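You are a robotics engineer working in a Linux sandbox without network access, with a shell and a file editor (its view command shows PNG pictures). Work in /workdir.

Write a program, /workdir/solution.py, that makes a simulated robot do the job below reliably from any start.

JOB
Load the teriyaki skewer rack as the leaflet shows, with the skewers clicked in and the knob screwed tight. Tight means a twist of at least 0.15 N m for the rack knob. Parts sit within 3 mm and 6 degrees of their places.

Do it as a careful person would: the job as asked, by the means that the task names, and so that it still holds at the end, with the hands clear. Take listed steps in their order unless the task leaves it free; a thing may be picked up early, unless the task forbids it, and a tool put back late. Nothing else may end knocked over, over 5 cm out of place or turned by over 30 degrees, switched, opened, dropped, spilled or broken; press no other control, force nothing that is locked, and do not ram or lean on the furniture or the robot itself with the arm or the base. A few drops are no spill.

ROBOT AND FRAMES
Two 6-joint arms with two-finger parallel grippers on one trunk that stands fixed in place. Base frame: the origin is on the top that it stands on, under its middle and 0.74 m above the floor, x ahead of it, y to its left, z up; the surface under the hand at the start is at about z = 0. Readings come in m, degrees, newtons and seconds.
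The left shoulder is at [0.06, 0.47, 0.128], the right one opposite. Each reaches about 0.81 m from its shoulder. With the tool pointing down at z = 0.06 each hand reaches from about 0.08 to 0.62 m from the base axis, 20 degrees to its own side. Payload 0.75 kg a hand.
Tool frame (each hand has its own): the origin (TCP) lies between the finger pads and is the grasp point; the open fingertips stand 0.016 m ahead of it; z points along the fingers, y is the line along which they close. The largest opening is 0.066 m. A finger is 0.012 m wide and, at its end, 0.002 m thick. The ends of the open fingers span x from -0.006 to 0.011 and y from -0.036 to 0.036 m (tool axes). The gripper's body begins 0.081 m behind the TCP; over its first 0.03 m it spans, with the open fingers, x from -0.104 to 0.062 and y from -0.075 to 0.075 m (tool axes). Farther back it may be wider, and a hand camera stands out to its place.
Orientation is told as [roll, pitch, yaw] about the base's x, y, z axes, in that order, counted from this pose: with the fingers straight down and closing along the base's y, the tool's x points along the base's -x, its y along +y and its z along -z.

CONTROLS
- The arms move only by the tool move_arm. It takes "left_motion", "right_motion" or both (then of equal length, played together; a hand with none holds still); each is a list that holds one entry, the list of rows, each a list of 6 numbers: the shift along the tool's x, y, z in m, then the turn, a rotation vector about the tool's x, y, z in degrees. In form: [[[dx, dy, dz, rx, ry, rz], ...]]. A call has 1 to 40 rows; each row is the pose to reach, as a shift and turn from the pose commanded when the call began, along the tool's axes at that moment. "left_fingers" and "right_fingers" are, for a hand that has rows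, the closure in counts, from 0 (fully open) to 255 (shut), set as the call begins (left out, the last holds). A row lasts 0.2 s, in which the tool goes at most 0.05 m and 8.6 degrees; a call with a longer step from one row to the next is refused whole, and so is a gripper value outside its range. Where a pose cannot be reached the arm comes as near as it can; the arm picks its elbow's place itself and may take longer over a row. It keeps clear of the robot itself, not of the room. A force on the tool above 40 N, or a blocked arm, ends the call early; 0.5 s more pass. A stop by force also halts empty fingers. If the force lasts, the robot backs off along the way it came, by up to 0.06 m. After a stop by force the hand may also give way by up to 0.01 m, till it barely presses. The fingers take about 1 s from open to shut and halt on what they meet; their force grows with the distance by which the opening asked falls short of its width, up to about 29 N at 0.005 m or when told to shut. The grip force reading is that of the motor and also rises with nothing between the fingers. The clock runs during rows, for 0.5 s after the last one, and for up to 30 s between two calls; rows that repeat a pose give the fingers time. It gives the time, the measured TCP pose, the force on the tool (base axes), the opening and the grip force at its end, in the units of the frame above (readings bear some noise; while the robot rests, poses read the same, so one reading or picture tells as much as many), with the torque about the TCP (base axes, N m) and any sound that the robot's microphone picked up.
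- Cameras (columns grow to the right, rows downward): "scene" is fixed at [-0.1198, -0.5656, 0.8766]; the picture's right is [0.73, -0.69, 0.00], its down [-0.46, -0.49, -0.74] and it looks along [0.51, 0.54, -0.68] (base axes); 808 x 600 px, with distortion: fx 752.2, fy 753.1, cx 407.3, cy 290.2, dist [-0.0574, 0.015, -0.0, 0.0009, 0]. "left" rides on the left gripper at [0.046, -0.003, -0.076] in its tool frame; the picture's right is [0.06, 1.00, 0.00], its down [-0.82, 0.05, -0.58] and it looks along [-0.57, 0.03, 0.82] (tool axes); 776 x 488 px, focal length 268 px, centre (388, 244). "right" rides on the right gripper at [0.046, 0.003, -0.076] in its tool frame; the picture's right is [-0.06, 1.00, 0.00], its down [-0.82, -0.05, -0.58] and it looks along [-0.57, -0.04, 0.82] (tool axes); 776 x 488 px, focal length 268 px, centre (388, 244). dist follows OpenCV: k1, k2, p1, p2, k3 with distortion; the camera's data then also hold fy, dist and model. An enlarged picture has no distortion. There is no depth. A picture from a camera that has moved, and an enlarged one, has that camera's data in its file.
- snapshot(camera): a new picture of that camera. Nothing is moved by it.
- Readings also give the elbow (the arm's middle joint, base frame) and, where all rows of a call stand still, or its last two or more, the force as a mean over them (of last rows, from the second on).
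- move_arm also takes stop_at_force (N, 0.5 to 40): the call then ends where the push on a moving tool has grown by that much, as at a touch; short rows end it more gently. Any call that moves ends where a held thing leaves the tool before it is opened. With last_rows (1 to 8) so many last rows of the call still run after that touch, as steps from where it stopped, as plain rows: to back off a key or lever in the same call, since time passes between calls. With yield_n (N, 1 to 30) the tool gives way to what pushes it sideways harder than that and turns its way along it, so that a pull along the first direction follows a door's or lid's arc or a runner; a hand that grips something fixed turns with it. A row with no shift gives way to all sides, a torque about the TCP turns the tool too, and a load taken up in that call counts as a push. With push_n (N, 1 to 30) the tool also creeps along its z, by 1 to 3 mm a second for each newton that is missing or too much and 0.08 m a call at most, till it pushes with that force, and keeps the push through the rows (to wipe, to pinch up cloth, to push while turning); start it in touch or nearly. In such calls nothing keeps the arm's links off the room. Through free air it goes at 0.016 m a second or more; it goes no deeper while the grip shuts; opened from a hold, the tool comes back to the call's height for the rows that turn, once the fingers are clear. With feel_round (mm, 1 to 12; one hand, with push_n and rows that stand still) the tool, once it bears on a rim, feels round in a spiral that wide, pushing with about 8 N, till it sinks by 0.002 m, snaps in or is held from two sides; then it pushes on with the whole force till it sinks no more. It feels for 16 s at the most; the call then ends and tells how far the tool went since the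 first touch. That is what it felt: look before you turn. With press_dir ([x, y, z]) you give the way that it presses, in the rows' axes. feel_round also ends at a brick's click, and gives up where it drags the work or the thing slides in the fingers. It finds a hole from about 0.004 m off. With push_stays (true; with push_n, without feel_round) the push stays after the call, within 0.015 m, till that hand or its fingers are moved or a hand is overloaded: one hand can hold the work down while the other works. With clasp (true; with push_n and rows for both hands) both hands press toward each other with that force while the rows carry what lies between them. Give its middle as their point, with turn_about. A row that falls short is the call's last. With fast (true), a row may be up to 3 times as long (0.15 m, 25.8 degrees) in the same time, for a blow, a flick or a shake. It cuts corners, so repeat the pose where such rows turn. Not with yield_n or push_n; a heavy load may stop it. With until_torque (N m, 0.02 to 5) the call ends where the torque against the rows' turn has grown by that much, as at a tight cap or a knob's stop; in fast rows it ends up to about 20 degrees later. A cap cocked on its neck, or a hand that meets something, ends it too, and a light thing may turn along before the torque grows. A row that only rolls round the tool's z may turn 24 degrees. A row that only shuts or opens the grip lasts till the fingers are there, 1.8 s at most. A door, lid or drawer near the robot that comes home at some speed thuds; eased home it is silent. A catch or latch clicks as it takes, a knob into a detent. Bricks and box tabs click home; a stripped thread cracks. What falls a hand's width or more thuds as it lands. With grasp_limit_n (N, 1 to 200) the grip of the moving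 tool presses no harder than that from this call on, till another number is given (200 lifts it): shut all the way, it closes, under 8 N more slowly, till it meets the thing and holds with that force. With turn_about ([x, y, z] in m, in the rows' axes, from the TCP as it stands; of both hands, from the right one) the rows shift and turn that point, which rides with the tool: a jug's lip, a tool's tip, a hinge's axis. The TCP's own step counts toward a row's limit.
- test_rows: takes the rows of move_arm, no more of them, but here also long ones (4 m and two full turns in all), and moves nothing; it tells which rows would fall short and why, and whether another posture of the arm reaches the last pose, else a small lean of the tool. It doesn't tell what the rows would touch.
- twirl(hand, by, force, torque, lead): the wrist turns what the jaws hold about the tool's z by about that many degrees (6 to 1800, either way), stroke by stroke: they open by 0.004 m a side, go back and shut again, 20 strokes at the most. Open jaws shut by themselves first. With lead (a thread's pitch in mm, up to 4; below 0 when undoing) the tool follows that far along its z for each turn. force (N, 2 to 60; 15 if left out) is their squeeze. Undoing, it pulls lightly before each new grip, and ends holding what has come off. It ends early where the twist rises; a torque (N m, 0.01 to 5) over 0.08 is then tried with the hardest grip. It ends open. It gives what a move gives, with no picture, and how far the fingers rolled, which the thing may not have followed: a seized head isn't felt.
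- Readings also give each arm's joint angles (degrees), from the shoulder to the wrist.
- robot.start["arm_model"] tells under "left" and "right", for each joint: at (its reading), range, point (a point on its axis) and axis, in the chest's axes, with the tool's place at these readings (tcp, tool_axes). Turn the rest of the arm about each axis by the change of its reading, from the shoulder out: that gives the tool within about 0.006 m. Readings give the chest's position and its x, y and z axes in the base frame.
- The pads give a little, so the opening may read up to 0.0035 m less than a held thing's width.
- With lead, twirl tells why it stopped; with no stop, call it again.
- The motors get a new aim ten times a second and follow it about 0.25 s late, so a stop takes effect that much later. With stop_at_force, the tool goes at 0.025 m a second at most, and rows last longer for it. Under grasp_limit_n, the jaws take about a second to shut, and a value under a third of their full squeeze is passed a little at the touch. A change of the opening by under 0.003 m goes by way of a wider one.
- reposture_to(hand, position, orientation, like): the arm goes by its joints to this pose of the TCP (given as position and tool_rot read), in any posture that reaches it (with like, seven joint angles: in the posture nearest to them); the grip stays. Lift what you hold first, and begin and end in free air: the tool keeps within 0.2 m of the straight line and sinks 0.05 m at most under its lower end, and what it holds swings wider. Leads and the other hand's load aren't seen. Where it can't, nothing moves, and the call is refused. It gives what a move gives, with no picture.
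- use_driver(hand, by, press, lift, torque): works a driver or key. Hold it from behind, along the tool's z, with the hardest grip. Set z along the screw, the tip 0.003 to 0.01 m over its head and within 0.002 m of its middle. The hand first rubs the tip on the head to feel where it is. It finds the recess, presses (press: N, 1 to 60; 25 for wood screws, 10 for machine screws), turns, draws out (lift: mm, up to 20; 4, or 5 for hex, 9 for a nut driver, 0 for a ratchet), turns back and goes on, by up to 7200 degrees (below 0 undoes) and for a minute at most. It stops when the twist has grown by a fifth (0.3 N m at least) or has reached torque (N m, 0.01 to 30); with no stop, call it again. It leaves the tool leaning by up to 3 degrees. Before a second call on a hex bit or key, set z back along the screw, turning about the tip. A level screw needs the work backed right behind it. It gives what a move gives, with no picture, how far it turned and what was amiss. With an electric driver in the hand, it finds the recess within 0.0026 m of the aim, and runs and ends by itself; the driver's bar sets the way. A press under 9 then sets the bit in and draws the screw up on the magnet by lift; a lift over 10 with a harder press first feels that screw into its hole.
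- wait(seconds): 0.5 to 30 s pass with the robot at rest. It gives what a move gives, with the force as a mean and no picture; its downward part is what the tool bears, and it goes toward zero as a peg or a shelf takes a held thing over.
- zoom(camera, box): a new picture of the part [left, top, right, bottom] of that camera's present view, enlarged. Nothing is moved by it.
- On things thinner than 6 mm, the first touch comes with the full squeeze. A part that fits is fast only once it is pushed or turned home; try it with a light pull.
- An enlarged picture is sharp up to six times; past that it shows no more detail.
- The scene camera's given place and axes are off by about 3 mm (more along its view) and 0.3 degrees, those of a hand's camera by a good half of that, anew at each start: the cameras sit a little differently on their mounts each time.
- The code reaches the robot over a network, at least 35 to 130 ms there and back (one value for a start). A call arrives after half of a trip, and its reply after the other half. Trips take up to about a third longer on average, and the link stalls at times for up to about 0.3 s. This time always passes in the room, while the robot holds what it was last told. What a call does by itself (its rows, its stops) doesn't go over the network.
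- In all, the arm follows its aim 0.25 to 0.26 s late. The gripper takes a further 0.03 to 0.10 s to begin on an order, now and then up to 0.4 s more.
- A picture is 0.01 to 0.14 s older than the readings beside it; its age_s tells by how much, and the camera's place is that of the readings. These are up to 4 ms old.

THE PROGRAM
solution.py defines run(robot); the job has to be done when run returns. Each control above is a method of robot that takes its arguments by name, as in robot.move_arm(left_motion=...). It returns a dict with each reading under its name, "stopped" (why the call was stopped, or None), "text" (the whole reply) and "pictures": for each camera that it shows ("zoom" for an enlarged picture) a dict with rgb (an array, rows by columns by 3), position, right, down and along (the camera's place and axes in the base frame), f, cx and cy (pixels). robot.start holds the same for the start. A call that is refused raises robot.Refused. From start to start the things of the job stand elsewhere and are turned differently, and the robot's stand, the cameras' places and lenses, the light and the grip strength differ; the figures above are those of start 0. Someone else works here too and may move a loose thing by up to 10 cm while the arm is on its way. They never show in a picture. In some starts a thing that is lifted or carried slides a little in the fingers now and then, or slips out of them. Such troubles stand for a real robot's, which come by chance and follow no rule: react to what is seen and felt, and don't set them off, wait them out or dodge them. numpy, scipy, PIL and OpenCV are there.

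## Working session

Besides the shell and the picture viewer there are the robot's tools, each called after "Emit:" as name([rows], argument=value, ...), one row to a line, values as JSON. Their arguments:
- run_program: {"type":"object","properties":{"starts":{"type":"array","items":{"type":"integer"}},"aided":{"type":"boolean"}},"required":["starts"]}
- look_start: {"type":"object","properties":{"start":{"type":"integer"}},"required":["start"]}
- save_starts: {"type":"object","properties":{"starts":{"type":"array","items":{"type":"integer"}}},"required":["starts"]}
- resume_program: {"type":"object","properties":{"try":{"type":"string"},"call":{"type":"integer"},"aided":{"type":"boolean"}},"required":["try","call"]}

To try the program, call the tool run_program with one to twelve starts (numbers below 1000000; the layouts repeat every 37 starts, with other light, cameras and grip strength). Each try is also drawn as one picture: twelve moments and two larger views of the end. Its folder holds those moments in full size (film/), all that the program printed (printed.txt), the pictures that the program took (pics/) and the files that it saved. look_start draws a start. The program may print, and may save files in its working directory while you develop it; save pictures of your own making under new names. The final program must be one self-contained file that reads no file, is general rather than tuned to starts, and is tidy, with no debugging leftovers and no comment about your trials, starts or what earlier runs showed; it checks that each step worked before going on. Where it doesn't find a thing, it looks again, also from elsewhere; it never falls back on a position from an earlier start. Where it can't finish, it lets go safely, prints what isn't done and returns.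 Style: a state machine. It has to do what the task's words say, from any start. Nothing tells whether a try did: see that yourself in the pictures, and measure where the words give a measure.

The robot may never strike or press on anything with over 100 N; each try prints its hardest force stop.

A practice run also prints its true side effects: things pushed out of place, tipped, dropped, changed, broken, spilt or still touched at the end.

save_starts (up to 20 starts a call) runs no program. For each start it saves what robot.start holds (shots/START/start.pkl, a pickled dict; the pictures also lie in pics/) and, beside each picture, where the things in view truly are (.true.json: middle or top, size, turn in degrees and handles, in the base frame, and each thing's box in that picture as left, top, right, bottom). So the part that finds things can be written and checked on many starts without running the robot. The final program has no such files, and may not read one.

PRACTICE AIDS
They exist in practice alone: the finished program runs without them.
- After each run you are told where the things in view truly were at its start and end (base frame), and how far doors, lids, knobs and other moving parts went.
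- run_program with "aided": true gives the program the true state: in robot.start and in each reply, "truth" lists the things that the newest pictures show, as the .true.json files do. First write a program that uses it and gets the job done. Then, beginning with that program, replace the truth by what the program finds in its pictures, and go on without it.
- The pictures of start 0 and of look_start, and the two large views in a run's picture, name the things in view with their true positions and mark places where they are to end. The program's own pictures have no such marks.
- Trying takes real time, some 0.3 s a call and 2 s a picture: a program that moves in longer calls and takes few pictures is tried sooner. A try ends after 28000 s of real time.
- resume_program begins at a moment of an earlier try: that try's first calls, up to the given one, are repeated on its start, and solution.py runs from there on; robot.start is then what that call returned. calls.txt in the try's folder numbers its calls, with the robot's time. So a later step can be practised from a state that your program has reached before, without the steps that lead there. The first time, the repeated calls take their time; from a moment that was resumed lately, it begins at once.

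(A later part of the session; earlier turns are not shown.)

```bash
cd /workdir/dev; cat p3_task.py | sed -n 900,930p; cat p1_arm.py
```

```text
        return self.choose_part if self.steps else self.finish

    def recover(self):
        """Sets down what is still held; then the rack and the parts are sighted afresh."""
        self.troubled, self.unsearched = self.arm.tcp, []
        if self.held is not None and not self.rack.capped:
            self.arm.grip(0)
            if self.arm.gap > min(self.kind.gaps[0], 0.01) and self.setbacks < PATIENCE + 2:
                self.put_down()
        self.let_go()
        return self.calibrate_arms if self.setbacks < PATIENCE else self.finish

    def finish(self):
        self.park()
        return None


def run(robot):
    job = Job(robot)
    state = job.start
    while state and job.setbacks < PATIENCE + 3:
        try:
            state = state()
        except (Setback, robot.Refused) as trouble:
            print(f"{state.__name__}: {trouble}")
            job.setbacks += 1
            state = job.recover
    if job.steps:
        print("Not done:", ", ".join(kind.name for kind, _ in job.steps))
"""Loads the teriyaki skewer rack: skewers, five layers of food, top spider, knob."""
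import contextlib
import itertools
from typing import NamedTuple

import cv2
import numpy as np
from scipy import ndimage
from scipy.linalg import block_diag
from scipy.optimize import least_squares
from scipy.spatial.transform import Rotation

UP = np.array([0.0, 0.0, 1.0])
TOOL_DOWN = np.diag([-1.0, 1.0, -1.0])
FULL_GAP = 0.066
FINGERTIP = 0.016
TRAVEL_HEIGHT = 0.235


class Setback(Exception):
    """A step did not work out and has to be begun again."""


# ---------------------------------------------------------------- geometry

def turn(vector):
    return cv2.Rodrigues(np.asarray(vector, float))[0]


def turn_vector(matrix):
    return Rotation.from_matrix(matrix).as_rotvec()


def attitude(heading, tilt=0.0, spin=0.0, roll=0.0):
    """Tool axes: fingers down, leaning along the heading by tilt, across it by roll."""
    lean = Rotation.from_euler("ZXY", [heading, roll, -tilt], degrees=True).as_matrix()
    return lean @ turn(UP * np.radians(spin)) @ TOOL_DOWN


def unit(vector):
    return vector / np.linalg.norm(vector, axis=-1, keepdims=True)


def toward(degrees):
    angle = np.radians(degrees)
    return np.stack([np.cos(angle), np.sin(angle), 0.0 * angle], axis=-1)


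def bearing(vector):
    return np.degrees(np.arctan2(vector[1], vector[0]))


def heading_of(axes):
    return bearing(axes[:, 1]) - 90


def tilt_of(axes):
    return np.degrees(np.arctan2(-axes[2, 0], -axes[2, 2]))


def wrap(degrees, period=360.0):
    return (degrees + period / 2) % period - period / 2


def at_height(point, z):
    return np.array([point[0], point[1], z])


def apart(a, b):
    """Distance in plan."""
    return float(np.hypot(a[0] - b[0], a[1] - b[1]))


def off_segment(points, start, end):
    """Distance of points from a line segment."""
    span = end - start
    part = np.clip((points - start) @ span / (span @ span + 1e-12), 0, 1)
    return np.linalg.norm(points - start - np.outer(part, span), axis=1)


def camera_pose(picture):
    axes = np.array([picture["right"], picture["down"], picture["along"]]).T
    return np.array(picture["position"]), turn(turn_vector(axes))


class View:
    """A picture together with the pose of the camera that took it."""

    def __init__(self, picture, arm):
        self.rgb, self.cast, self.joints = np.asarray(picture["rgb"]), arm.cast, arm.joints
        self.focal = picture["f"]
        self.centre = np.array([picture["cx"], picture["cy"]]) - 0.5
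        self.size = np.array(self.rgb.shape[1::-1])
        self.place((arm.tcp, arm.axes), arm.mount(arm.errors))

    def place(self, tool, mount):
        self.tcp, self.tool_axes = tool
        self.eye = self.tcp + self.tool_axes @ mount[0]
        self.axes = self.tool_axes @ mount[1]

    def project(self, points):
        local = (np.asarray(points) - self.eye) @ self.axes
        return local[..., :2] / np.maximum(local[..., 2:], 1e-3) * self.focal + self.centre

    def holds(self, pixels):
        return ((pixels > 1) & (pixels < self.size - 2)).all(axis=-1)


# -------------------------------------------------------------------- arms

class Arm:
    """One arm, moved in true coordinates through its calibrated joint offsets."""

    STICTION = np.radians([0.28, 0.22, 0.5, 0.17, 0.1, 0.3])
    STICTION_BY_LOAD = np.array([0, 0.41, 0, 0, 0.3, 0])
    SOFTNESS = np.array([[0, 0, 0], [3.3, 1.7, 1.3], [0, 2.3, 0], [0, 0, 2.05], [0, 0, 2.05], [0, 0, 0]])
    SPAN = 0.592            # from the shoulder to the wrist, at the most
    BENDS = (0.35, 2.08)    # of the wrist, between its lock and its end
    STIFFNESS = 2300.0      # N/m, downward, with the hand over the rack
    FINGER_BOXES = np.array([[[-min(14 - 0.31 * z, 28), 0, z - 6], [min(16 - 0.27 * z, 28), min(11 - 0.46 * z, 28), z]]
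                             for z in range(16, -73, -6)]) / 1000
    BODY_BOXES = np.array([[[-34, 0, -110], [34, 77, -73]], [[0, 0, -95], [63, 12, -70]],
                           [[-116, 0, -200], [30, 30, -92]]]) / 1000

    def __init__(self, robot, side):
        self.robot, self.side = robot, side
        sign = 1.0 if side == "left" else -1.0
        self.shoulder = np.array([0.06, 0.47 * sign, 0.128])
        self.joint_signs = np.array([-sign, 1, 1, -sign, 1, -sign])
        self.errors = np.zeros(15)
        self.read(robot.start)
        eye, axes = camera_pose(robot.start["pictures"][side])
        self.told_mount = (eye - self.tcp) @ self.axes, self.axes.T @ axes
        self.nominal_mount = np.array([0.0464, -0.0028 * sign, -0.0761]), self.told_mount[1]
        self.bias = np.zeros(6)
        self.command = self.command_for(self.joints)
        self.cast = np.ones(3)

    def chain(self, joints):
        """TCP, tool axes, and a point on each joint's axis with that axis."""
        links = ([0, 0, 0], [0.06, 0, 0.3], [0, 0, 0.3], [0, 0, 0], [0, 0, 0], [0, 0, 0.1997])
        point, frame, points, axes = self.shoulder, np.eye(3), [], []
        for angle, index, link in zip(joints, (2, 1, 1, 2, 1, 2), links):
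            points.append(point)
            axes.append(frame[:, index])
            frame = frame @ turn(np.eye(3)[index] * angle)
            point = point + frame @ link
        return point, frame, np.array(points), np.array(axes)

    def solve(self, position, axes, seed):
        joints = np.array(seed)
        for _ in range(40):
            tcp, frame, points, hinges = self.chain(joints)
            miss = np.r_[position - tcp, turn_vector(axes @ frame.T)]
            if np.abs(miss).max() < 1e-6:
                break
            jacobian = np.r_[np.cross(hinges, tcp - points).T, hinges.T]
            step = np.linalg.solve(jacobian.T @ jacobian + 1e-5 * np.eye(6), jacobian.T @ miss)
            joints += step * min(1.0, 0.4 / np.abs(step).max())
        return joints

    def joint_error(self, joints, errors):
        """Zero offsets plus the bending of shoulder, elbow and wrist under the arm's weight."""
        tcp, _, points, hinges = self.chain(joints)
        lever = np.einsum("ij,ij->i", hinges, np.cross((points[4] + tcp) / 2 - points, -UP))
        error = errors[:6].copy()
        error[[1, 2, 4]] += lever[[1, 2, 4]] * errors[12:15]
        return error

    def true_pose(self, joints, errors):
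        return self.chain(joints + self.joint_error(joints, errors))[:2]

    def mount(self, errors):
        return self.nominal_mount[0] + errors[6:9], turn(errors[9:12]) @ self.nominal_mount[1]

    def joints_for(self, position, axes, seed):
        true = self.solve(position, axes, seed)
        return true - self.joint_error(true, self.errors)

    def read(self, reply):
        side = self.side
        axes = Rotation.from_euler("xyz", reply[side + "_tool_rot"], degrees=True).as_matrix() @ TOOL_DOWN
        coarse = np.radians(np.delete(reply[side + "_joint angles"], 2)) * self.joint_signs
        self.joints = self.solve(np.array(reply[side + "_position"]), axes, coarse)
        self.tcp, self.axes = self.true_pose(self.joints, self.errors)
        self.gap = reply[side + "_finger_gap"]
        self.force = np.array(reply.get(side + "_mean force", reply[side + "_wrist_force"]))
        self.reply = reply

    def command_for(self, joints, lead=0.0):
        """The command that holds these joints up; a lead of +-1 also overcomes their friction."""
        tcp, _, points, hinges = self.chain(joints)
        levers = hinges @ np.cross(np.diff([points[1], points[2], points[4], tcp], axis=0), UP).T
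        sag = np.radians((self.SOFTNESS * levers).sum(axis=1))
        return joints + sag + self.bias + lead * (self.STICTION + self.STICTION_BY_LOAD * np.abs(sag))

    def rows(self, commands):
        origin, frame = self.chain(self.command)[:2]
        return {self.side + "_motion": [[
            np.r_[(pose[0] - origin) @ frame, np.degrees(turn_vector(frame.T @ pose[1]))].tolist()
            for pose in map(self.chain, commands)]]}

    def play(self, commands, gap=None, **options):
        if gap is not None:
            options[self.side + "_fingers"] = int(round(255 * (1 - min(gap / FULL_GAP, 1))))
        for first in range(0, len(commands), 40):
            batch = commands[first:first + 40]
            self.read(self.robot.move_arm(**self.rows(batch), **options))
            self.command = batch[-1]
            if self.reply["stopped"] or "out of reach" in self.reply["text"]:
                self.bias = np.zeros(6)
                self.command = self.joints if self.reply["stopped"] else self.command_for(self.joints)
                raise Setback(self.reply["stopped"] or "the arm fell short")

    def way(self, poses, step=0.03):
        """Joint values from here along straight lines through true poses."""
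        way = [self.joints]
        for position, axes in poses:
            origin, frame = self.true_pose(way[-1], self.errors)
            swing = turn_vector(frame.T @ axes)
            count = int(max(np.linalg.norm(position - origin) / step, np.degrees(np.linalg.norm(swing)) / 6.5)) + 1
            for part in np.arange(1, count + 1) / count:
                way.append(self.joints_for(origin + part * (position - origin), frame @ turn(part * swing), way[-1]))
        return way

    def move(self, *poses, step=0.03, learn=0.3, **options):
        """Goes through true poses and learns a share of the miss that is left at the end."""
        way = self.way(poses, step)
        lead, commands = np.zeros(6), [self.command_for(self.joints)] if len(way) > 3 else []
        for before, joints in zip(way, way[1:]):
            lead = np.clip(lead + 5 * (joints - before) / self.STICTION, -1, 1)
            commands.append(self.command_for(joints, lead))
        self.play(commands + commands[-1:], **options)
        self.bias += learn * np.clip(way[-1] - self.joints, -0.02, 0.02)

    def heading_to(self, place):
        return bearing(place - self.shoulder)

    def wrist_for(self, position, axes):
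        """How far the wrist is from the shoulder in a pose, how far from its upright axis, and how much it bends."""
        wrist = position - 0.2 * axes[:, 2] - self.shoulder
        span = np.linalg.norm(wrist)
        slope = np.arcsin(wrist[2] / span) - np.arccos(min(span / 0.6 - 0.006 / span, 1))
        forearm = np.cos(slope) * toward(bearing(wrist)) + np.sin(slope) * UP
        return span, wrist @ toward(self.heading_to(position)), np.arccos(np.clip(forearm @ axes[:, 2], -1, 1))

    def reaches(self, position, axes):
        span, radius, bend = self.wrist_for(position, axes)
        return span < self.SPAN and radius > 0.075 and self.BENDS[0] < bend < self.BENDS[1]

    def above(self, place, axes, height=TRAVEL_HEIGHT):
        """The pose at a height over a place, tilted outward and drawn in as far as the wrist and the reach demand."""
        position, outward = at_height(place, height), toward(self.heading_to(place))
        for _ in range(150):
            span, _, bend = self.wrist_for(position, axes)
            if bend >= self.BENDS[1]:
                axes = turn(0.03 * np.cross(outward, UP)) @ axes
            elif span >= self.SPAN:
                position = position - 0.004 * outward
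            else:
                break
        return position, axes

    def route(self, place, axes, height=TRAVEL_HEIGHT):
        """Poses that rise clear of everything and go over a place, turning the wrist the way that is open."""
        start, end = self.above(self.tcp, self.axes), self.above(place, axes, height)
        poses = [start] if self.tcp[2] < TRAVEL_HEIGHT - 0.008 else []
        spins = [wrap(heading_of(frame) - self.heading_to(position)) for position, frame in (start, end)]
        leans = [turn(-UP * np.radians(heading_of(frame))) @ frame for _, frame in (start, end)]
        for part in np.linspace(0, 1, int(np.ptp(spins) / 40) + 2)[1:-1]:
            position = start[0] + part * (end[0] - start[0])
            heading = self.heading_to(position) + np.interp(part, (0, 1), spins)
            lean = leans[0] @ turn(part * turn_vector(leans[0].T @ leans[1]))
            poses.append(self.above(position, turn(UP * np.radians(heading)) @ lean, position[2]))
        return poses + [end]

    def descent(self, position, axes):
        """The route to a pose, which it comes down on from straight above."""
        return self.route(position, axes) + [(position + 0.06 * UP, axes), (position, axes)]

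    def travel(self, place, axes, height=TRAVEL_HEIGHT, **options):
        self.move(*self.route(place, axes, height), **options)

    def watch(self, place, ahead=0.0, aside=0.0, height=TRAVEL_HEIGHT):
        """Points the open hand at a place from over it, or from as near as the reach allows."""
        heading = self.heading_to(place)
        for ahead in ahead + np.array(sorted(np.arange(-0.4, 0.2, 0.005), key=abs)):
            position = at_height(place + ahead * toward(heading) + aside * toward(heading + 90), height)
            tilt, roll = -np.degrees(np.arctan2([ahead, aside], height - place[2] + 0.04))
            if self.reaches(position, attitude(heading, tilt, roll=roll)):
                break
        self.travel(position, attitude(heading, tilt, roll=roll), height, gap=FULL_GAP)

    def has_room(self, position, axes, gap, balls, margin=0.003):
        """Whether the hand is clear of balls given as rows of x, y, z, radius."""
        local = (balls[:, :3] - position) @ axes
        local[:, 1] = np.abs(local[:, 1])
        boxes = np.r_[self.FINGER_BOXES + [0, gap / 2, 0], self.BODY_BOXES]
        outside = np.maximum(boxes[:, 0, None] - local, local - boxes[:, 1, None]).clip(0)
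        return (np.linalg.norm(outside, axis=-1) - balls[:, 3]).min() > margin

    def least_height(self, axes):
        """How low the TCP can go before the gripper's body comes near to the table or a plate."""
        return 0.016 - (self.BODY_BOXES * axes[2]).min(axis=1).sum(axis=1).min()

    def can_take(self, poses, gap, balls):
        """Whether the arm can go through the poses, clear of the balls, of the wrist's lock and of the robot."""
        if not all(self.reaches(*pose) and self.has_room(*pose, gap, balls) for pose in poses[::-1]):
            return False
        position, axes = poses[-1]
        way = self.way(poses + [(position - 0.006 * UP - 0.006 * toward(self.heading_to(position)), axes)])
        for joints in way[len(self.way(poses[:1])):-1]:
            points = self.chain(joints)[2]
            if (not 0.25 < joints[4] < 2.16 or np.abs(joints[[3, 5]]).max() > 2.95
                    or (off_segment(balls[:, :3], points[2], points[4]) - balls[:, 3]).min() < 0.045
                    or not self.has_room(*self.true_pose(joints, self.errors), gap, balls, 0.001)):
                return False
        commands = [self.command_for(joints) for joints in way[::-1 - len(way) // 41][::-1]]
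        return self.side + " hand would fall short" not in self.robot.test_rows(**self.rows(commands))

    def come_down(self, position, axes, tolerance=0.0012):
        """Arrives from above in short steps, so that friction drags the same way all along."""
        for _ in range(4):
            for rise in (0.012, 0.006, 0.002):
                self.move((position + rise * UP, axes), step=0.012, learn=0.5)
                if self.force[2] > 15:
                    raise Setback("the hand has met something")
            for _ in range(3):
                if self.tcp[2] > position[2] + 0.0007:
                    self.move((position, axes), learn=0.4)
            if apart(self.tcp, position) < tolerance and abs(self.tcp[2] - position[2]) < 0.0015:
                return

    def lower(self, position, axes, push=11.0):
        """Sinks toward a pose in short steps, until the tool bears on something or something snaps in."""
        lags = []  # note
        for z in np.linspace(self.tcp[2], position[2], int(abs(self.tcp[2] - position[2]) / 0.0022) + 2)[1:]:
            self.move((at_height(position, z), axes), learn=0)
            lags.append('%.1f/%.0f' % ((self.tcp[2] - z) * 1e3, self.force[2]))  # note
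            if max(self.force[2], self.STIFFNESS * (self.tcp[2] - z)) > push or self.heard_snap():
                break
        note('lags', *lags)

    def heard_snap(self):
        return "snap" in self.reply["text"]

    def probe(self, entry, axes, depth, spacing, tries):
        """Lets the held part down at an entry, then ever farther round it, until it goes in by the depth."""
        for count in range(tries):
            place = entry + spacing * np.sqrt(count) * toward(137.5 * count)
            self.come_down(place + 0.005 * UP, axes, tolerance=0.0009)
            self.lower(place - (depth + 0.007) * UP, axes)
            note('probe', count, (self.tcp - entry) * 1e3, self.force)
            if self.tcp[2] < entry[2] - depth or self.heard_snap():
                return True
        return False

    def grip(self, gap, **options):
        """Sets the fingers and waits until they have come to rest."""
        self.play([self.command_for(self.joints)], gap, **options)
        for _ in range(4):
            before = self.gap
            self.read(self.robot.wait(seconds=0.5))
            if abs(self.gap - before) < 0.0005:
                return

    def view_of(self, picture):
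        """Places a picture by the pose that comes with it, since the arm creeps after a move."""
        eye, axes = camera_pose(picture)
        axes = axes @ self.told_mount[1].T
        self.joints = self.solve(eye - axes @ self.told_mount[0], axes, self.joints)
        self.tcp, self.axes = self.true_pose(self.joints, self.errors)
        return View(picture, self)

    def look(self):
        return self.view_of(self.robot.snapshot(camera=self.side)["pictures"][self.side])

    def look_closely(self, points, margin):
        """An enlarged picture that holds the points with a margin (m) around them."""
        whole = View(self.robot.start["pictures"][self.side], self)
        offsets = margin * np.r_[np.eye(3), -np.eye(3)] @ whole.axes.T
        pixels = whole.project(np.reshape(points, (-1, 1, 3)) + offsets).reshape(-1, 2)
        low, high = pixels.min(axis=0), pixels.max(axis=0)
        half = whole.size / 2 * np.clip(((high - low) / whole.size).max(), 1 / 6, 1.0)
        middle = np.clip((low + high) / 2, half, whole.size - half)
        box = [int(round(edge)) for edge in np.r_[middle - half, middle + half]]
        return self.view_of(self.robot.zoom(camera=self.side, box=box)["pictures"]["zoom"])


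# ------------------------------------------------------------- calibration

def find_features(view):
    """SIFT features of the picture's stereographic map, which turning the camera leaves alike."""
    scale, half = 2.4 * view.focal, np.array([345, 260])

    def flat(mapped):
        radial = (mapped - half) / scale
        return 2 * radial / (1 - (radial ** 2).sum(axis=-1, keepdims=True))

    grid = np.dstack(np.meshgrid(np.arange(2 * half[0]), np.arange(2 * half[1])))
    source = (flat(grid) * view.focal + view.centre).astype(np.float32)
    grey = cv2.remap(cv2.cvtColor(view.rgb, cv2.COLOR_RGB2GRAY), source, None, cv2.INTER_CUBIC)
    inside = ((source > 8) & (source < view.size - 8)).all(axis=-1).astype(np.uint8)
    sift = cv2.SIFT_create(1500, contrastThreshold=0.015, enable_precise_upscale=True)
    keys, descriptors = sift.detectAndCompute(grey, inside)
    return flat(np.array([key.pt for key in keys]).reshape(-1, 2)), descriptors


def find_tracks(views):
    """Features seen in three views or more, each as a list of (view index, image direction)."""
    features = [find_features(view) for view in views]
    parent = {}

    def root(node):
        while parent.setdefault(node, node) != node:
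            node = parent[node]
        return node

    for i, j in itertools.combinations(range(len(views)), 2):
        (here, first), (there, second) = features[i], features[j]
        if min(len(here), len(there)) < 20:
            continue
        pairs = np.array([(best.queryIdx, best.trainIdx) for best, other in cv2.BFMatcher().knnMatch(first, second, k=2)
                          if best.distance < 0.75 * other.distance
                          and np.abs(here[best.queryIdx] - there[best.trainIdx]).max() > 0.01])
        if len(pairs) < 20:
            continue
        fits = cv2.findEssentialMat(here[pairs[:, 0]], there[pairs[:, 1]], np.eye(3),
                                    cv2.USAC_ACCURATE, 0.999, 1 / views[i].focal)[1]
        if fits is not None and fits.sum() >= 15:
            for a, b in pairs[fits[:, 0] > 0]:
                parent[root((i, a))] = root((j, b))
    groups = {}
    for node in list(parent):
        groups.setdefault(root(node), []).append(node)
    return [[(i, features[i][0][k]) for i, k in group] for group in groups.values()
            if len({i for i, _ in group}) == len(group) >= 3]


def meet(eyes, rays):
    """The point nearest to all the rays, and how firmly they fix it."""
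    across = np.eye(3) - np.einsum("ki,kj->kij", rays, rays)
    total = across.sum(axis=0) + 1e-9 * np.eye(3)
    return np.linalg.solve(total, np.einsum("kij,kj->i", across, eyes)), np.linalg.eigvalsh(total)[0]


def calibrate(arm, views):
    """Bundle adjustment of the arm's errors; returns a point for each sighting that agrees with the result."""
    points, sightings = [], []
    for track in find_tracks(views):
        eyes = np.array([views[i].eye for i, _ in track])
        rays = np.array([unit(views[i].axes @ np.r_[seen, 1.0]) for i, seen in track])
        point, firmness = meet(eyes, rays)
        if firmness > 0.01 and ((point - eyes) * rays).sum(axis=1).min() > 0.08:
            sightings += [(i, len(points), seen) for i, seen in track]
            points.append(point)
    if len(points) < 30:
        return []
    points = np.array(points)
    view_of, point_of, seen = (np.array(column) for column in zip(*sightings))
    count, size = len(views), len(arm.errors)
    spread = np.r_[0.001, 0.008, 0.008, 0.06, 0.03, 0.06, [0.002] * 3, [0.005] * 3, 0.01, 0.01, 0.02,
                   np.tile([0.00015] * 3 + [0.0007] * 3, count)]
    state = np.r_[arm.errors, np.zeros(6 * count)]

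    def cameras(values):
        for view, slack in zip(views, values[size:].reshape(-1, 6)):
            tcp, axes = arm.true_pose(view.joints, values)
            view.place((tcp + slack[:3], turn(slack[3:]) @ axes), arm.mount(values))
        return np.array([view.eye for view in views]), np.array([view.axes for view in views])

    def gather(index, values, length):
        total = np.zeros((length,) + values.shape[1:])
        np.add.at(total, index, values)
        return total

    for step in range(20):
        eyes, axes = cameras(state)
        if step % 10 == 0:
            nudged = [cameras(state + 1e-5 * nudge) for nudge in np.eye(len(state))]
            by_state = np.array([np.c_[e - eyes, turn_vector(a @ axes.transpose(0, 2, 1))].ravel()
                                 for e, a in nudged]).T / 1e-5
        offset = points[point_of] - eyes[view_of]
        local = np.einsum("kij,ki->kj", axes[view_of], offset)
        miss = (local[:, :2] / local[:, 2:] - seen) * views[0].focal
        by_local = np.concatenate([np.tile(np.eye(2), (len(local), 1, 1)), -local[:, :2, None] / local[:, 2:, None]], 2)
        by_point = views[0].focal / local[:, 2:, None] * by_local @ axes[view_of].transpose(0, 2, 1)
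        by_camera = np.concatenate([-by_point, np.cross(by_point, offset[:, None])], axis=2)
        weight = (10 / (1 + (miss ** 2).sum(axis=1) / max(0.5, 10 * 0.7 ** step) ** 2))[:, None, None]
        point_t, camera_t = weight * by_point.transpose(0, 2, 1), weight * by_camera.transpose(0, 2, 1)
        inverse = np.linalg.inv(gather(point_of, point_t @ by_point, len(points)) + 100 * np.eye(3))
        point_slope = gather(point_of, point_t @ miss[..., None], len(points))
        mixed = np.zeros((len(points), count, 6, 3))
        mixed[point_of, view_of] = camera_t @ by_point
        mixed = mixed.reshape(len(points), -1, 3)
        reduced = (block_diag(*gather(view_of, camera_t @ by_camera, count))
                   - np.tensordot(mixed @ inverse, mixed, ([0, 2], [0, 2])))
        slope = (gather(view_of, camera_t @ miss[..., None], count).ravel()
                 - (mixed @ inverse @ point_slope).sum(axis=0).ravel())
        change = -np.linalg.solve(by_state.T @ reduced @ by_state + np.diag(spread ** -2),
                                  by_state.T @ slope + state / spread ** 2)
        points -= (inverse @ (point_slope + (by_state @ change @ mixed)[..., None]))[..., 0]
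        state += change
    cameras(state)
    arm.errors = state[:size]
    arm.read(arm.reply)
    return points[point_of[np.linalg.norm(miss, axis=1) < 0.8]]
```

```bash
cd /workdir/dev; cat p2_vision.py; cat o.sh; cat build.sh; cat e14.py
```

```text
# ------------------------------------------------------------------- parts

class Kind(NamedTuple):
    """A sort of thing. Its mark is the middle of its top face, or of the ferrule of a skewer."""
    name: str
    level: float            # of the mark over the table, where it is laid out
    height: float           # of the mark over the thing's own foot
    radius: float
    rings: tuple            # circular edges as (radius, depth under the mark)
    surround: tuple = ()    # more of them, which show only before it is picked up
    hues: tuple = None      # range of hue in degrees, and least saturation
    outline: tuple = ()     # (radius, height) from the foot to the top
    hold: float = 0.0       # height of the TCP over the mark in the grip
    opening: float = 0.058
    squeeze: float = 16.0
    gaps: tuple = (0.026, 0.05)
    tilts: tuple = (15, 23, 30)


SKEWER = Kind("skewer", 0.025, 0.018, 0.003, ((0.0058, 0),), ((0.0068, 0.002),), (22, 60, 0.15),
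              hold=0.124, opening=0.022, squeeze=200, gaps=(0.0015, 0.006), tilts=(15, 21, 26))
CHICKEN = Kind("chicken", 0.032, 0.024, 0.021, ((0.0041, 0.0005), (0.0055, -0.0015)), (), (2, 24, 0.15),
               ((0.015, 0), (0.0185, 0.005), (0.0185, 0.019), (0.015, 0.024)), hold=-0.003)
MUSHROOM = Kind("mushroom", 0.032, 0.022, 0.022, ((0.0041, 0),), ((0.0212, 0.013),), (25, 40, 0.2),
                ((0.0165, 0), (0.0212, 0.007), (0.0205, 0.013), (0.011, 0.022)), hold=-0.003)
PINEAPPLE = Kind("pineapple", 0.026, 0.016, 0.021, ((0.0039, 0.0017),), ((0.0058, 0),), (42, 68, 0.12),
                 ((0.019, 0), (0.019, 0.016)), hold=0.0035)
BROCCOLI = Kind("broccoli", 0.045, 0.035, 0.021, ((0.004, 0),), (), (86, 135, 0.16),
                ((0.01, 0), (0.0195, 0.019), (0.017, 0.028), (0.008, 0.036)), hold=-0.005)
SPIDER = Kind("spider", 0.016, 0.016, 0.012, ((0.004, 0), (0.012, 0)),
              hold=0.0095, opening=0.04, squeeze=200, gaps=(0.019, 0.027), tilts=(0, 12, 22))
KNOB = Kind("knob", 0.022, 0.022, 0.015, ((0.0145, 0),), (), (-15, 8, 0.3), ((0.0148, 0), (0.0148, 0.022)),
            hold=0.001, opening=0.045, squeeze=200, gaps=(0.025, 0.032), tilts=(0, 12, 22))
FOODS = (CHICKEN, MUSHROOM, PINEAPPLE, BROCCOLI)
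PARTS = (SKEWER, *FOODS, SPIDER, KNOB)

TRAY = Kind("rack", 0.03, 0.03, 0.1, ((0.1, 0.004), (0.0952, 0.004), (0.088, 0.02)))
SOCKET = Kind("socket", 0.03, 0.02, 0.014, ((0.008, 0), (0.0133, 0)))
FERRULE = SKEWER._replace(surround=(), hues=None)
KNOB_HOLE = Kind("hole", 0.022, 0.022, 0.004, ((0.0038, 0),))
EYELET = Kind("eyelet", 0.007, 0.007, 0.01, ((0.0039, 0), (0.0093, 0)))
STALK_HUES = (56, 82, 0.12)
RESTING_SLOPE = 0.62    # of the axis of a broccoli that rests on its crown and its stalk, at the most
EASEL_LEAN = 0.577
SEAT_CIRCLE = 0.058
SEAT_BEARINGS = np.array([-60.0, 180.0, 60.0])
ROD_RADIUS = 0.0023
ROD_LENGTH = 0.151
STUD_TOP = 0.159
HUB_TOP = 0.148


class Sighting(NamedTuple):
    kind: Kind
    mark: np.ndarray
    yaw: float = 0.0
    fallen: bool = False


# ------------------------------------------------------------------ vision

class Plan:
    """A square piece of a picture, redrawn as if it lay on a level plane seen from above."""

    def __init__(self, view, middle, half, grain):
        self.middle, self.grain = np.asarray(middle, float), grain
        self.reach = int(half / grain)
        steps = np.arange(-self.reach, self.reach + 1) * grain
        self.x, self.y = np.meshgrid(steps, steps)
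        pixels = view.project(self.middle + np.dstack([self.x, self.y, 0 * self.x])).astype(np.float32)
        self.seen = view.holds(pixels)
        smooth = cv2.GaussianBlur(view.rgb.astype(np.float32), (0, 0), 0.35 * grain / grain_at(view, self.middle))
        self.rgb = cv2.remap(smooth, pixels, None, cv2.INTER_LINEAR, borderMode=cv2.BORDER_REPLICATE)

    def peaks(self, score, within, least=-1.0):
        """The local best places of a score map within a distance of the middle, the best first."""
        tops = (score == cv2.dilate(score, np.ones((5, 5)))) & (np.hypot(self.x, self.y) <= within) & self.seen
        cells = np.argwhere(tops & (score > least))
        for row, column in cells[np.argsort(-score[tuple(cells.T)])]:
            shifts = [(a - c) / min(2 * (a + c - 2 * b), -1e-9)
                      for a, b, c in (score[row, column - 1:column + 2], score[row - 1:row + 2, column])]
            offset = (np.array([column, row]) + shifts - self.reach) * self.grain
            yield self.middle + np.r_[offset, 0], float(score[row, column])


def grain_at(view, point):
    return np.linalg.norm(point - view.eye) / view.focal


def slopes(image, blur):
    smooth = cv2.GaussianBlur(image, (0, 0), blur)
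    return cv2.Sobel(smooth, -1, 1, 0, scale=1 / 8), cv2.Sobel(smooth, -1, 0, 1, scale=1 / 8)


def edge_field(rgb, blur=1.2, faint=2.0):
    """Edge directions as doubled angles, so that it is all one which side is the brighter."""
    gx, gy = slopes(24 * np.sqrt(rgb + 10), blur)
    xx, yy, xy = (gx * gx).sum(axis=-1), (gy * gy).sum(axis=-1), (gx * gy).sum(axis=-1)
    level = cv2.dilate(xx + yy, np.ones((5, 5))) + faint ** 2
    return (xx - yy) / level, 2 * xy / level


def band(inner, outer, grain):
    """Weights of a soft-edged annulus that sum to one, and the bearing of each of its cells."""
    reach = int(outer / grain) + 3
    x, y = np.meshgrid(*[np.arange(-reach, reach + 1)] * 2)
    distance = np.hypot(x, y)
    weight = np.exp(-0.5 * ((distance - np.clip(distance, inner / grain, outer / grain)) / 0.8) ** 2)
    return weight / weight.sum(), np.arctan2(y, x)


def ring_score(plan, radius):
    """How well a circular edge is met round each point, up to about 0.8."""
    weight, angle = band(radius, radius, plan.grain)
    first, second = edge_field(plan.rgb)
    return cv2.filter2D(first, -1, weight * np.cos(2 * angle)) + cv2.filter2D(second, -1, weight * np.sin(2 * angle))


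def mean_round(image, inner, outer, grain):
    return cv2.filter2D(np.float32(image), -1, band(inner, outer, grain)[0])


def crown_score(plan, cast, ring):
    """High inside a green crown, and highest on the bore's smooth disc among the florets."""
    red, green, blue = cv2.split(cv2.GaussianBlur(plan.rgb, (0, 0), 0.0008 / plan.grain) / cast)
    crown = (green > 0.97 * red) & (green > 1.25 * blue) & (red < 140)
    rough = np.hypot(*slopes(np.log(plan.rgb[..., 1] + 8), 0.8)).clip(0, 0.25)
    around, inside = mean_round(rough, 0.005, 0.008, plan.grain), mean_round(rough, 0, 0.0032, plan.grain)
    disc = (0.35 * (around - inside) / (around + 0.01) + 0.6 * ring).clip(0)
    return (0.33 * mean_round(crown, 0.005, 0.015, plan.grain)
            + disc * np.clip(3 * mean_round(crown, 0.005, 0.008, plan.grain) - 1, 0, 1))


def within_hues(rgb, hues, slack=1.0):
    """One where a colour is within the hues, falling to nought outside them and toward grey."""
    hue, saturation, _ = cv2.split(cv2.cvtColor(np.float32(rgb), cv2.COLOR_RGB2HSV))
    low, high, least = hues
    beyond = np.maximum(np.abs(wrap(hue - (low + high) / 2)) - (high - low) / 2, 0)
    return np.exp(-(beyond / (3 * slack)) ** 2) * np.clip(slack * saturation / least - 1, 0, 1)


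def colour_score(plan, hues, cast):
    """How well the colour round each point suits, with little weight on glare."""
    vivid = (np.ptp(plan.rgb, axis=-1) / (plan.rgb.max(axis=-1) + 10)) ** 2 / (plan.rgb.max(axis=-1) + 10)
    return within_hues(mean_round(plan.rgb / cast * vivid[..., None], 0, 0.012, plan.grain), hues, slack=2.0)


def find_all(view, kind, middle, within, least=-1.0):
    """Marks of a kind on the level of the middle, as (place, score), the best first."""
    rings = kind.rings + kind.surround
    span = max([radius for radius, _ in rings] + [0.012])
    grain = max(0.8 * grain_at(view, middle), span / 110, within / 320, 0.0002)
    plans = {depth: Plan(view, middle - depth * UP, within + span + 6 * grain, grain)
             for depth in {0} | {depth for _, depth in rings}}
    score = np.mean([ring_score(plans[depth], radius) for radius, depth in rings], axis=0)
    if kind.name == BROCCOLI.name:
        score = crown_score(plans[0], view.cast, score)
    if kind.hues:
        score = score * colour_score(plans[0], kind.hues, view.cast)
    return plans[0].peaks(score, within, least)


def find(view, kind, middle, within):
    return next(find_all(view, kind, middle, within), (middle, 0.0))


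def find_rod(view, foot, top, within):
    """Fits the two outlines of a rod; within bounds the sideways shift of its foot and its top."""
    across = unit(np.cross(top - foot, view.eye - foot))
    grain = max(0.0002, 0.7 * grain_at(view, (foot + top) / 2))
    reach = int((max(within) + ROD_RADIUS) / grain) + 5
    parts = np.linspace(0, 1, 80)
    points = (foot + np.outer(parts, top - foot))[:, None] + np.outer(np.arange(-reach, reach + 1) * grain, across)
    pixels = view.project(points).astype(np.float32)
    strip = cv2.remap(view.rgb, pixels, None, cv2.INTER_LINEAR, borderMode=cv2.BORDER_REPLICATE)
    edges = np.maximum(edge_field(strip.astype(np.float32), 1.0, 1.5)[0], 0) * view.holds(pixels)
    sides = [ndimage.shift(edges, (0, side * ROD_RADIUS / grain), order=1) for side in (-1, 1)]
    both = (np.minimum(*sides) + sides[0] + sides[1]) / 3
    low, high = np.meshgrid(*[np.arange(-limit, limit + 1e-9, grain / 2) for limit in within])
    columns = reach + (low[..., None] + (high - low)[..., None] * parts) / grain
    rows = np.broadcast_to(np.arange(len(parts)), columns.shape)
    score = ndimage.map_coordinates(both, [rows, columns], order=1).mean(axis=-1)
    best = np.unravel_index(score.argmax(), score.shape)
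    return foot + low[best] * across, top + high[best] * across, float(score[best])


def find_flat_skewer(view, middle, within, yaws):
    """The mark of a skewer that lies flat, the bearing of its tip, and the score."""
    plan = Plan(view, middle, within + ROD_LENGTH, 0.001)
    shades, best = np.float32(np.sqrt(plan.rgb + 10)), (middle, 0.0, 0.0)

    def stripe(image, inner, outer):
        """High where a stripe along the rows stands out from a ground that is alike on both its sides."""
        a, b, c, d = (np.roll(image, rows, axis=0) for rows in (-outer, -inner, inner, outer))
        one, other, ground = (cv2.transform(cv2.absdiff(*pair), np.ones((1, 3))) for pair in ((a, b), (c, d), (a, d)))
        return (np.minimum(one, other) - ground) / (np.minimum(one, other) + ground + 1.5)

    for yaw in yaws:
        level = cv2.getRotationMatrix2D((plan.reach, plan.reach), float(yaw), 1)
        image = cv2.warpAffine(shades, level, plan.x.shape)
        rod = cv2.dilate(stripe(image, 0, 5), np.ones((3, 1))).clip(0)
        rod = cv2.blur(rod * cv2.warpAffine(np.float32(plan.seen), level, rod.shape), (71, 1))
        rod = np.sqrt((np.roll(rod, -37, axis=1) * np.roll(rod, -107, axis=1)).clip(0))
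        ferrule = stripe(image, 4, 8).clip(0)
        ferrule = np.roll(2 * cv2.blur(ferrule, (17, 1)) - 2 * cv2.blur(ferrule, (35, 1)), 9, axis=1)
        may_stand = np.abs(plan.y - (view.eye - middle) @ toward(yaw + 90)) < 0.012
        score = rod * np.sqrt(ferrule.clip(0)) * ~may_stand * (np.hypot(plan.x, plan.y) < within)
        cell = np.unravel_index(score.argmax(), score.shape)
        if score[cell] > best[2]:
            best = (middle + plan.x[cell] * toward(yaw) + plan.y[cell] * toward(yaw + 90), yaw, float(score[cell]))
    return best


def find_eyelets(view, hub, yaw):
    """Where a level spider's eyelets are due, where they show, and their scores."""
    due = hub + SEAT_CIRCLE * toward(yaw + SEAT_BEARINGS) - (SPIDER.level - EYELET.level) * UP
    places, scores = zip(*(find(view, EYELET, place, 0.006) for place in due))
    return due, np.array(places), np.array(scores)


def find_spokes(view, hub):
    """The yaw of a spider, from its three eyelets, and the score of the middling one."""
    best = (0.0, 0.0)
    for yaw in range(0, 120, 8):
        _, places, scores = find_eyelets(view, hub, yaw)
        turns = wrap(bearing((places - hub).T) - yaw - SEAT_BEARINGS)
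        best = max(best, (np.median(scores), yaw + np.average(turns, weights=scores ** 4 + 1e-9)))
    return best[1], best[0]


def fit_spider(view, hub, yaw):
    """The hub's true place along its line of sight, and the spider's turn out of the level pose of that yaw."""
    due, places, scores = find_eyelets(view, hub, yaw)
    shape, seen = np.r_[[hub], due] - hub, view.project(np.r_[[hub], places])
    weights = 2.0 * np.r_[0.5, scores > 0.2][:, None]

    def misses(change):
        pixels = view.project(hub + change[:3] + shape @ turn(change[3:]).T)
        return np.r_[(weights * (pixels - seen)).ravel(), change[:3] / 0.004, change[3:] / 0.05]

    change = least_squares(misses, np.zeros(6), x_scale=0.01).x
    return hub + change[:3], turn(change[3:])


def colour_layers(kind, rgb):
    """Where the colours of a kind's lowest bands show, if they differ, and last where that of the rest shows."""
    rest = within_hues(rgb, kind.hues)
    if kind is MUSHROOM:
        pale = np.minimum(rgb.min(axis=-1) / 40 - 2, 10 * rgb.min(axis=-1) / (rgb.max(axis=-1) + 1) - 6).clip(0, 1)
        return [np.float32(pale), np.float32(within_hues(rgb, (20, 52, 0.15)) * (1 - pale))]
    return [within_hues(rgb, STALK_HUES) * (1 - rest)] * 2 + [rest] if kind is BROCCOLI else [rest]


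def find_blobs(view, kind, middle, within):
    """Patches of a kind's colour and size. Wood looks like a mushroom, so that only its underside counts."""
    plan = Plan(view, middle, within + 0.04, 0.002)
    layers = colour_layers(kind, plan.rgb / view.cast)
    if kind is MUSHROOM:
        inner, outer = (layers[0] * plan.seen, 0.006, 0.012), (1 - cv2.dilate(layers[1], None), 0.018, 0.02)
    else:
        inner, outer = (np.max(layers, axis=0) * plan.seen, 0, 0.013), (np.max(layers, axis=0), 0.023, 0.031)
    score = mean_round(*inner, plan.grain) - mean_round(*outer, plan.grain)
    return plan.peaks(cv2.GaussianBlur(score, (0, 0), 1.0), within, 0.68 if kind is MUSHROOM else 0.5)


def skin(kind):
    """Patches of a part's surface round its centre: places, normals times areas, and bands of the outline."""
    outline = np.array([(0, 0), *kind.outline, (0, kind.outline[-1][1])])
    patches = []
    for number, (start, span) in enumerate(zip(outline, np.diff(outline, axis=0))):
        count = int(np.linalg.norm(span) / 0.005) + 1
        for row, angle in itertools.product(range(count), range(0, 360, 20)):
            radius, height = start + (row + 0.5) / count * span
            out = toward(angle + 10 * row)
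            patches.append((radius * out + (height - kind.height / 2) * UP,
                            (span[1] * out - span[0] * UP) / count * radius * np.radians(20), number))
    return map(np.array, zip(*patches))


def fit_body(kind, views, guess, hiders):
    """The centre and axis with which a part's shape best covers its colours, and the share covered."""
    places, normals, bands = skin(kind)
    maps = []
    for view in views:
        blur, clear = 0.0008 / grain_at(view, guess), np.ones(view.rgb.shape[:2])
        for ball in hiders:
            cv2.circle(clear, view.project(ball[:3]).astype(int), int(ball[3] / grain_at(view, ball[:3])), 0, -1)
        layers = colour_layers(kind, cv2.GaussianBlur(view.rgb / view.cast, (0, 0), blur))
        maps.append(np.array([clear * cv2.GaussianBlur(2 * layer - 1, (0, 0), 1.5 * blur) for layer in layers]))

    def cover(poses):
        across = unit(np.cross(poses[:, 3:], [0.6, 0.8, 1e-3]))
        frames = np.stack([across, np.cross(poses[:, 3:], across), poses[:, 3:]], axis=1)
        points, facing, covered, whole = poses[:, None, :3] + places @ frames, normals @ frames, 0, 0
        for view, layers in zip(views, maps):
            rays = (view.eye - points) / np.linalg.norm(view.eye - guess)
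            areas = (facing * rays).sum(axis=-1).clip(0) / np.linalg.norm(rays, axis=-1) ** 3
            x, y = np.moveaxis(np.clip(view.project(points) + 0.5, 0, view.size - 1).astype(int), -1, 0)
            covered += (areas * layers[np.minimum(bands, len(layers) - 1), y, x]).sum(axis=1)
            whole += areas.sum(axis=1)
        return covered / len(views), covered / whole

    chance, poses = np.random.default_rng(0), np.tile(np.r_[guess, UP], (30, 1))
    for spread in 0.85 ** np.arange(22):
        steps = spread * chance.normal(size=(210, 6)) * [0.008, 0.008, 0.008, 1.2, 1.2, 1.2]
        poses = np.r_[poses, np.repeat(poses, 7, axis=0) + steps]
        poses[:, 2], poses[:, 3:] = poses[:, 2].clip(0.004, 0.05), unit(poses[:, 3:])
        covered, share = cover(poses)
        unlikely = (poses[:, 5] + 0.7).clip(0) if kind is MUSHROOM else -3e-5 * poses[:, 5]
        best = np.argsort(((poses[:, :3] - guess) ** 2).sum(axis=1) / 8 + unlikely - covered)[:30]
        poses = poses[best]
    return poses[0, :3], poses[0, 3:], share[best[0]]


def rod_over(view, ferrule):
    """How well a rod shows that stands upright on a ferrule."""
    return find_rod(view, ferrule + 0.01 * UP, ferrule + 0.1 * UP, (0.002, 0.006))[2]


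def spot_stray_skewers(view, middle, within):
    """Skewers that stand outside their block, and one that lies flat."""
    ferrules = itertools.islice(find_all(view, FERRULE, middle, within, 0.33), 12)
    mark, yaw, score = find_flat_skewer(view, middle, within, np.arange(0, 360, 2))
    return ([Sighting(SKEWER, place) for place, _ in ferrules if rod_over(view, place) > 0.34]
            + [Sighting(SKEWER, mark, yaw, fallen=True)] * (score > 0.22))


def spot_parts(view, middle, within):
    """The loose parts in a view, the clearest first."""
    candidates = []
    for kind in PARTS:
        for place, score in itertools.islice(find_all(view, kind, at_height(middle, kind.level), within, 0.28), 8):
            yaw, support = find_spokes(view, place) if kind is SPIDER else (0.0, 1.0)
            if kind is SKEWER:
                support = 2 * rod_over(view, place) - 0.25
            if support > 0.28:
                candidates.append((min(score, support), Sighting(kind, place, yaw)))
        if kind.outline:
            candidates += [(score - 1, Sighting(kind, place + kind.height / 2 * UP, fallen=True))
                           for place, score in find_blobs(view, kind, at_height(middle, 0.022), within)]
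    parts = []
    for _, part in sorted(candidates, key=lambda candidate: -candidate[0]):
        if all(apart(part.mark, other.mark) > 0.025 for other in parts):
            parts.append(part)
    return parts


def colour_cast(views):
    """The tint that the light and the camera give to grey things."""
    pixels = np.concatenate([view.rgb[:160:4, ::4].reshape(-1, 3) for view in views]).astype(float)
    peak = pixels.max(axis=1)
    grey = pixels[(pixels.min(axis=1) > 0.72 * peak) & (peak > 50) & (peak < 235)]
    return np.median(grey / grey.mean(axis=1, keepdims=True), axis=0) if len(grey) else np.ones(3)
#!/bin/bash
# o.sh run n0 n1 [extra exclude regex]
awk -v a=$2 -v b=$3 '{n=substr($1,2)+0; if(n>=a&&n<=b)print}' /workdir/runs/$1/out.txt | sed -E 's/(, )?"(left|right) joints allow[^"]*"(, )?//; s/hand out of reach, approached as far as the arm can//' | grep -vE "None \[\]|   down \[|rod [012]|seat [012]|measure rack|${4:-zzzz}" | sed 's/  */ /g' | cut -c1-${W:-190} | head -${H:-70}
#!/bin/bash
# usage: build.sh [run call] ; extra python lines in $X
cd /workdir/dev
cat p1_arm.py p2_vision.py p3_task.py d_log.py > ../solution.py
if [ -n "$1" ]; then echo "RESUME=$(grep "^$2 " ../runs/$1/states.txt | tail -1 | cut -d' ' -f2-)" >> ../solution.py; fi
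echo -e "$X" >> ../solution.py
python -m py_compile ../solution.py
P_DROP=dict(skewer=.2,chicken=.12,mushroom=.25,pineapple=.2,broccoli=.33,spider=.4,knob=.4)
_carry=Job.carry; _done=set(); _rng=[]
def carry(self,place,axes):
    if not _rng: _rng.append(np.random.default_rng(int(abs(Log.me.start['left_position'][0])*1e4+abs(Log.me.start['pictures']['left']['f'])*1e3)))
    rng=_rng[0]; key=len(self.steps); arm=self.arm
    if key not in _done and _now[1] not in('put_down','recover'):
        _done.add(key)
        if rng.random()<P_DROP[self.kind.name]:
            u=rng.uniform(-.4,1.05)
            if self.kind is SKEWER: u=min(u,.7)
            if u<0: arm.move(arm.above(arm.tcp,arm.axes,TRAVEL_HEIGHT+u*2*(TRAVEL_HEIGHT-arm.tcp[2])),step=.02); end=arm.tcp+.03*UP
            else:
                d=at_height(place-arm.tcp,0); end=arm.above(arm.tcp+min(u,1)*d,axes if u>.5 else arm.axes)[0]; arm.travel(end-.02*unit(d),axes if u>.5 else arm.axes,step=.02)
            arm.move((end,arm.axes),step=.016,gap=min(arm.gap+.016,.066))
            note('DROP',self.kind.name,round(u,2),arm.tcp*1e3)
            raise Setback('INJECTED: the held thing left the tool')
    _carry(self,place,axes)
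Job.carry=carry
_finish=Job.finish
def finish(self):
    if self.steps and len(self.steps)>STOP_AT:
        note('!! GIVE UP',self.kind.name,self.seat)
        kind,seat=self.steps.pop(0); self.setbacks=0
        if kind is SKEWER: self.steps=[s for s in self.steps if s[1]!=seat]
        if self.steps and kind is not SPIDER: return self.choose_part
    return _finish(self)
finish.__name__='finish'; Job.finish=finish
PATIENCE=8
```

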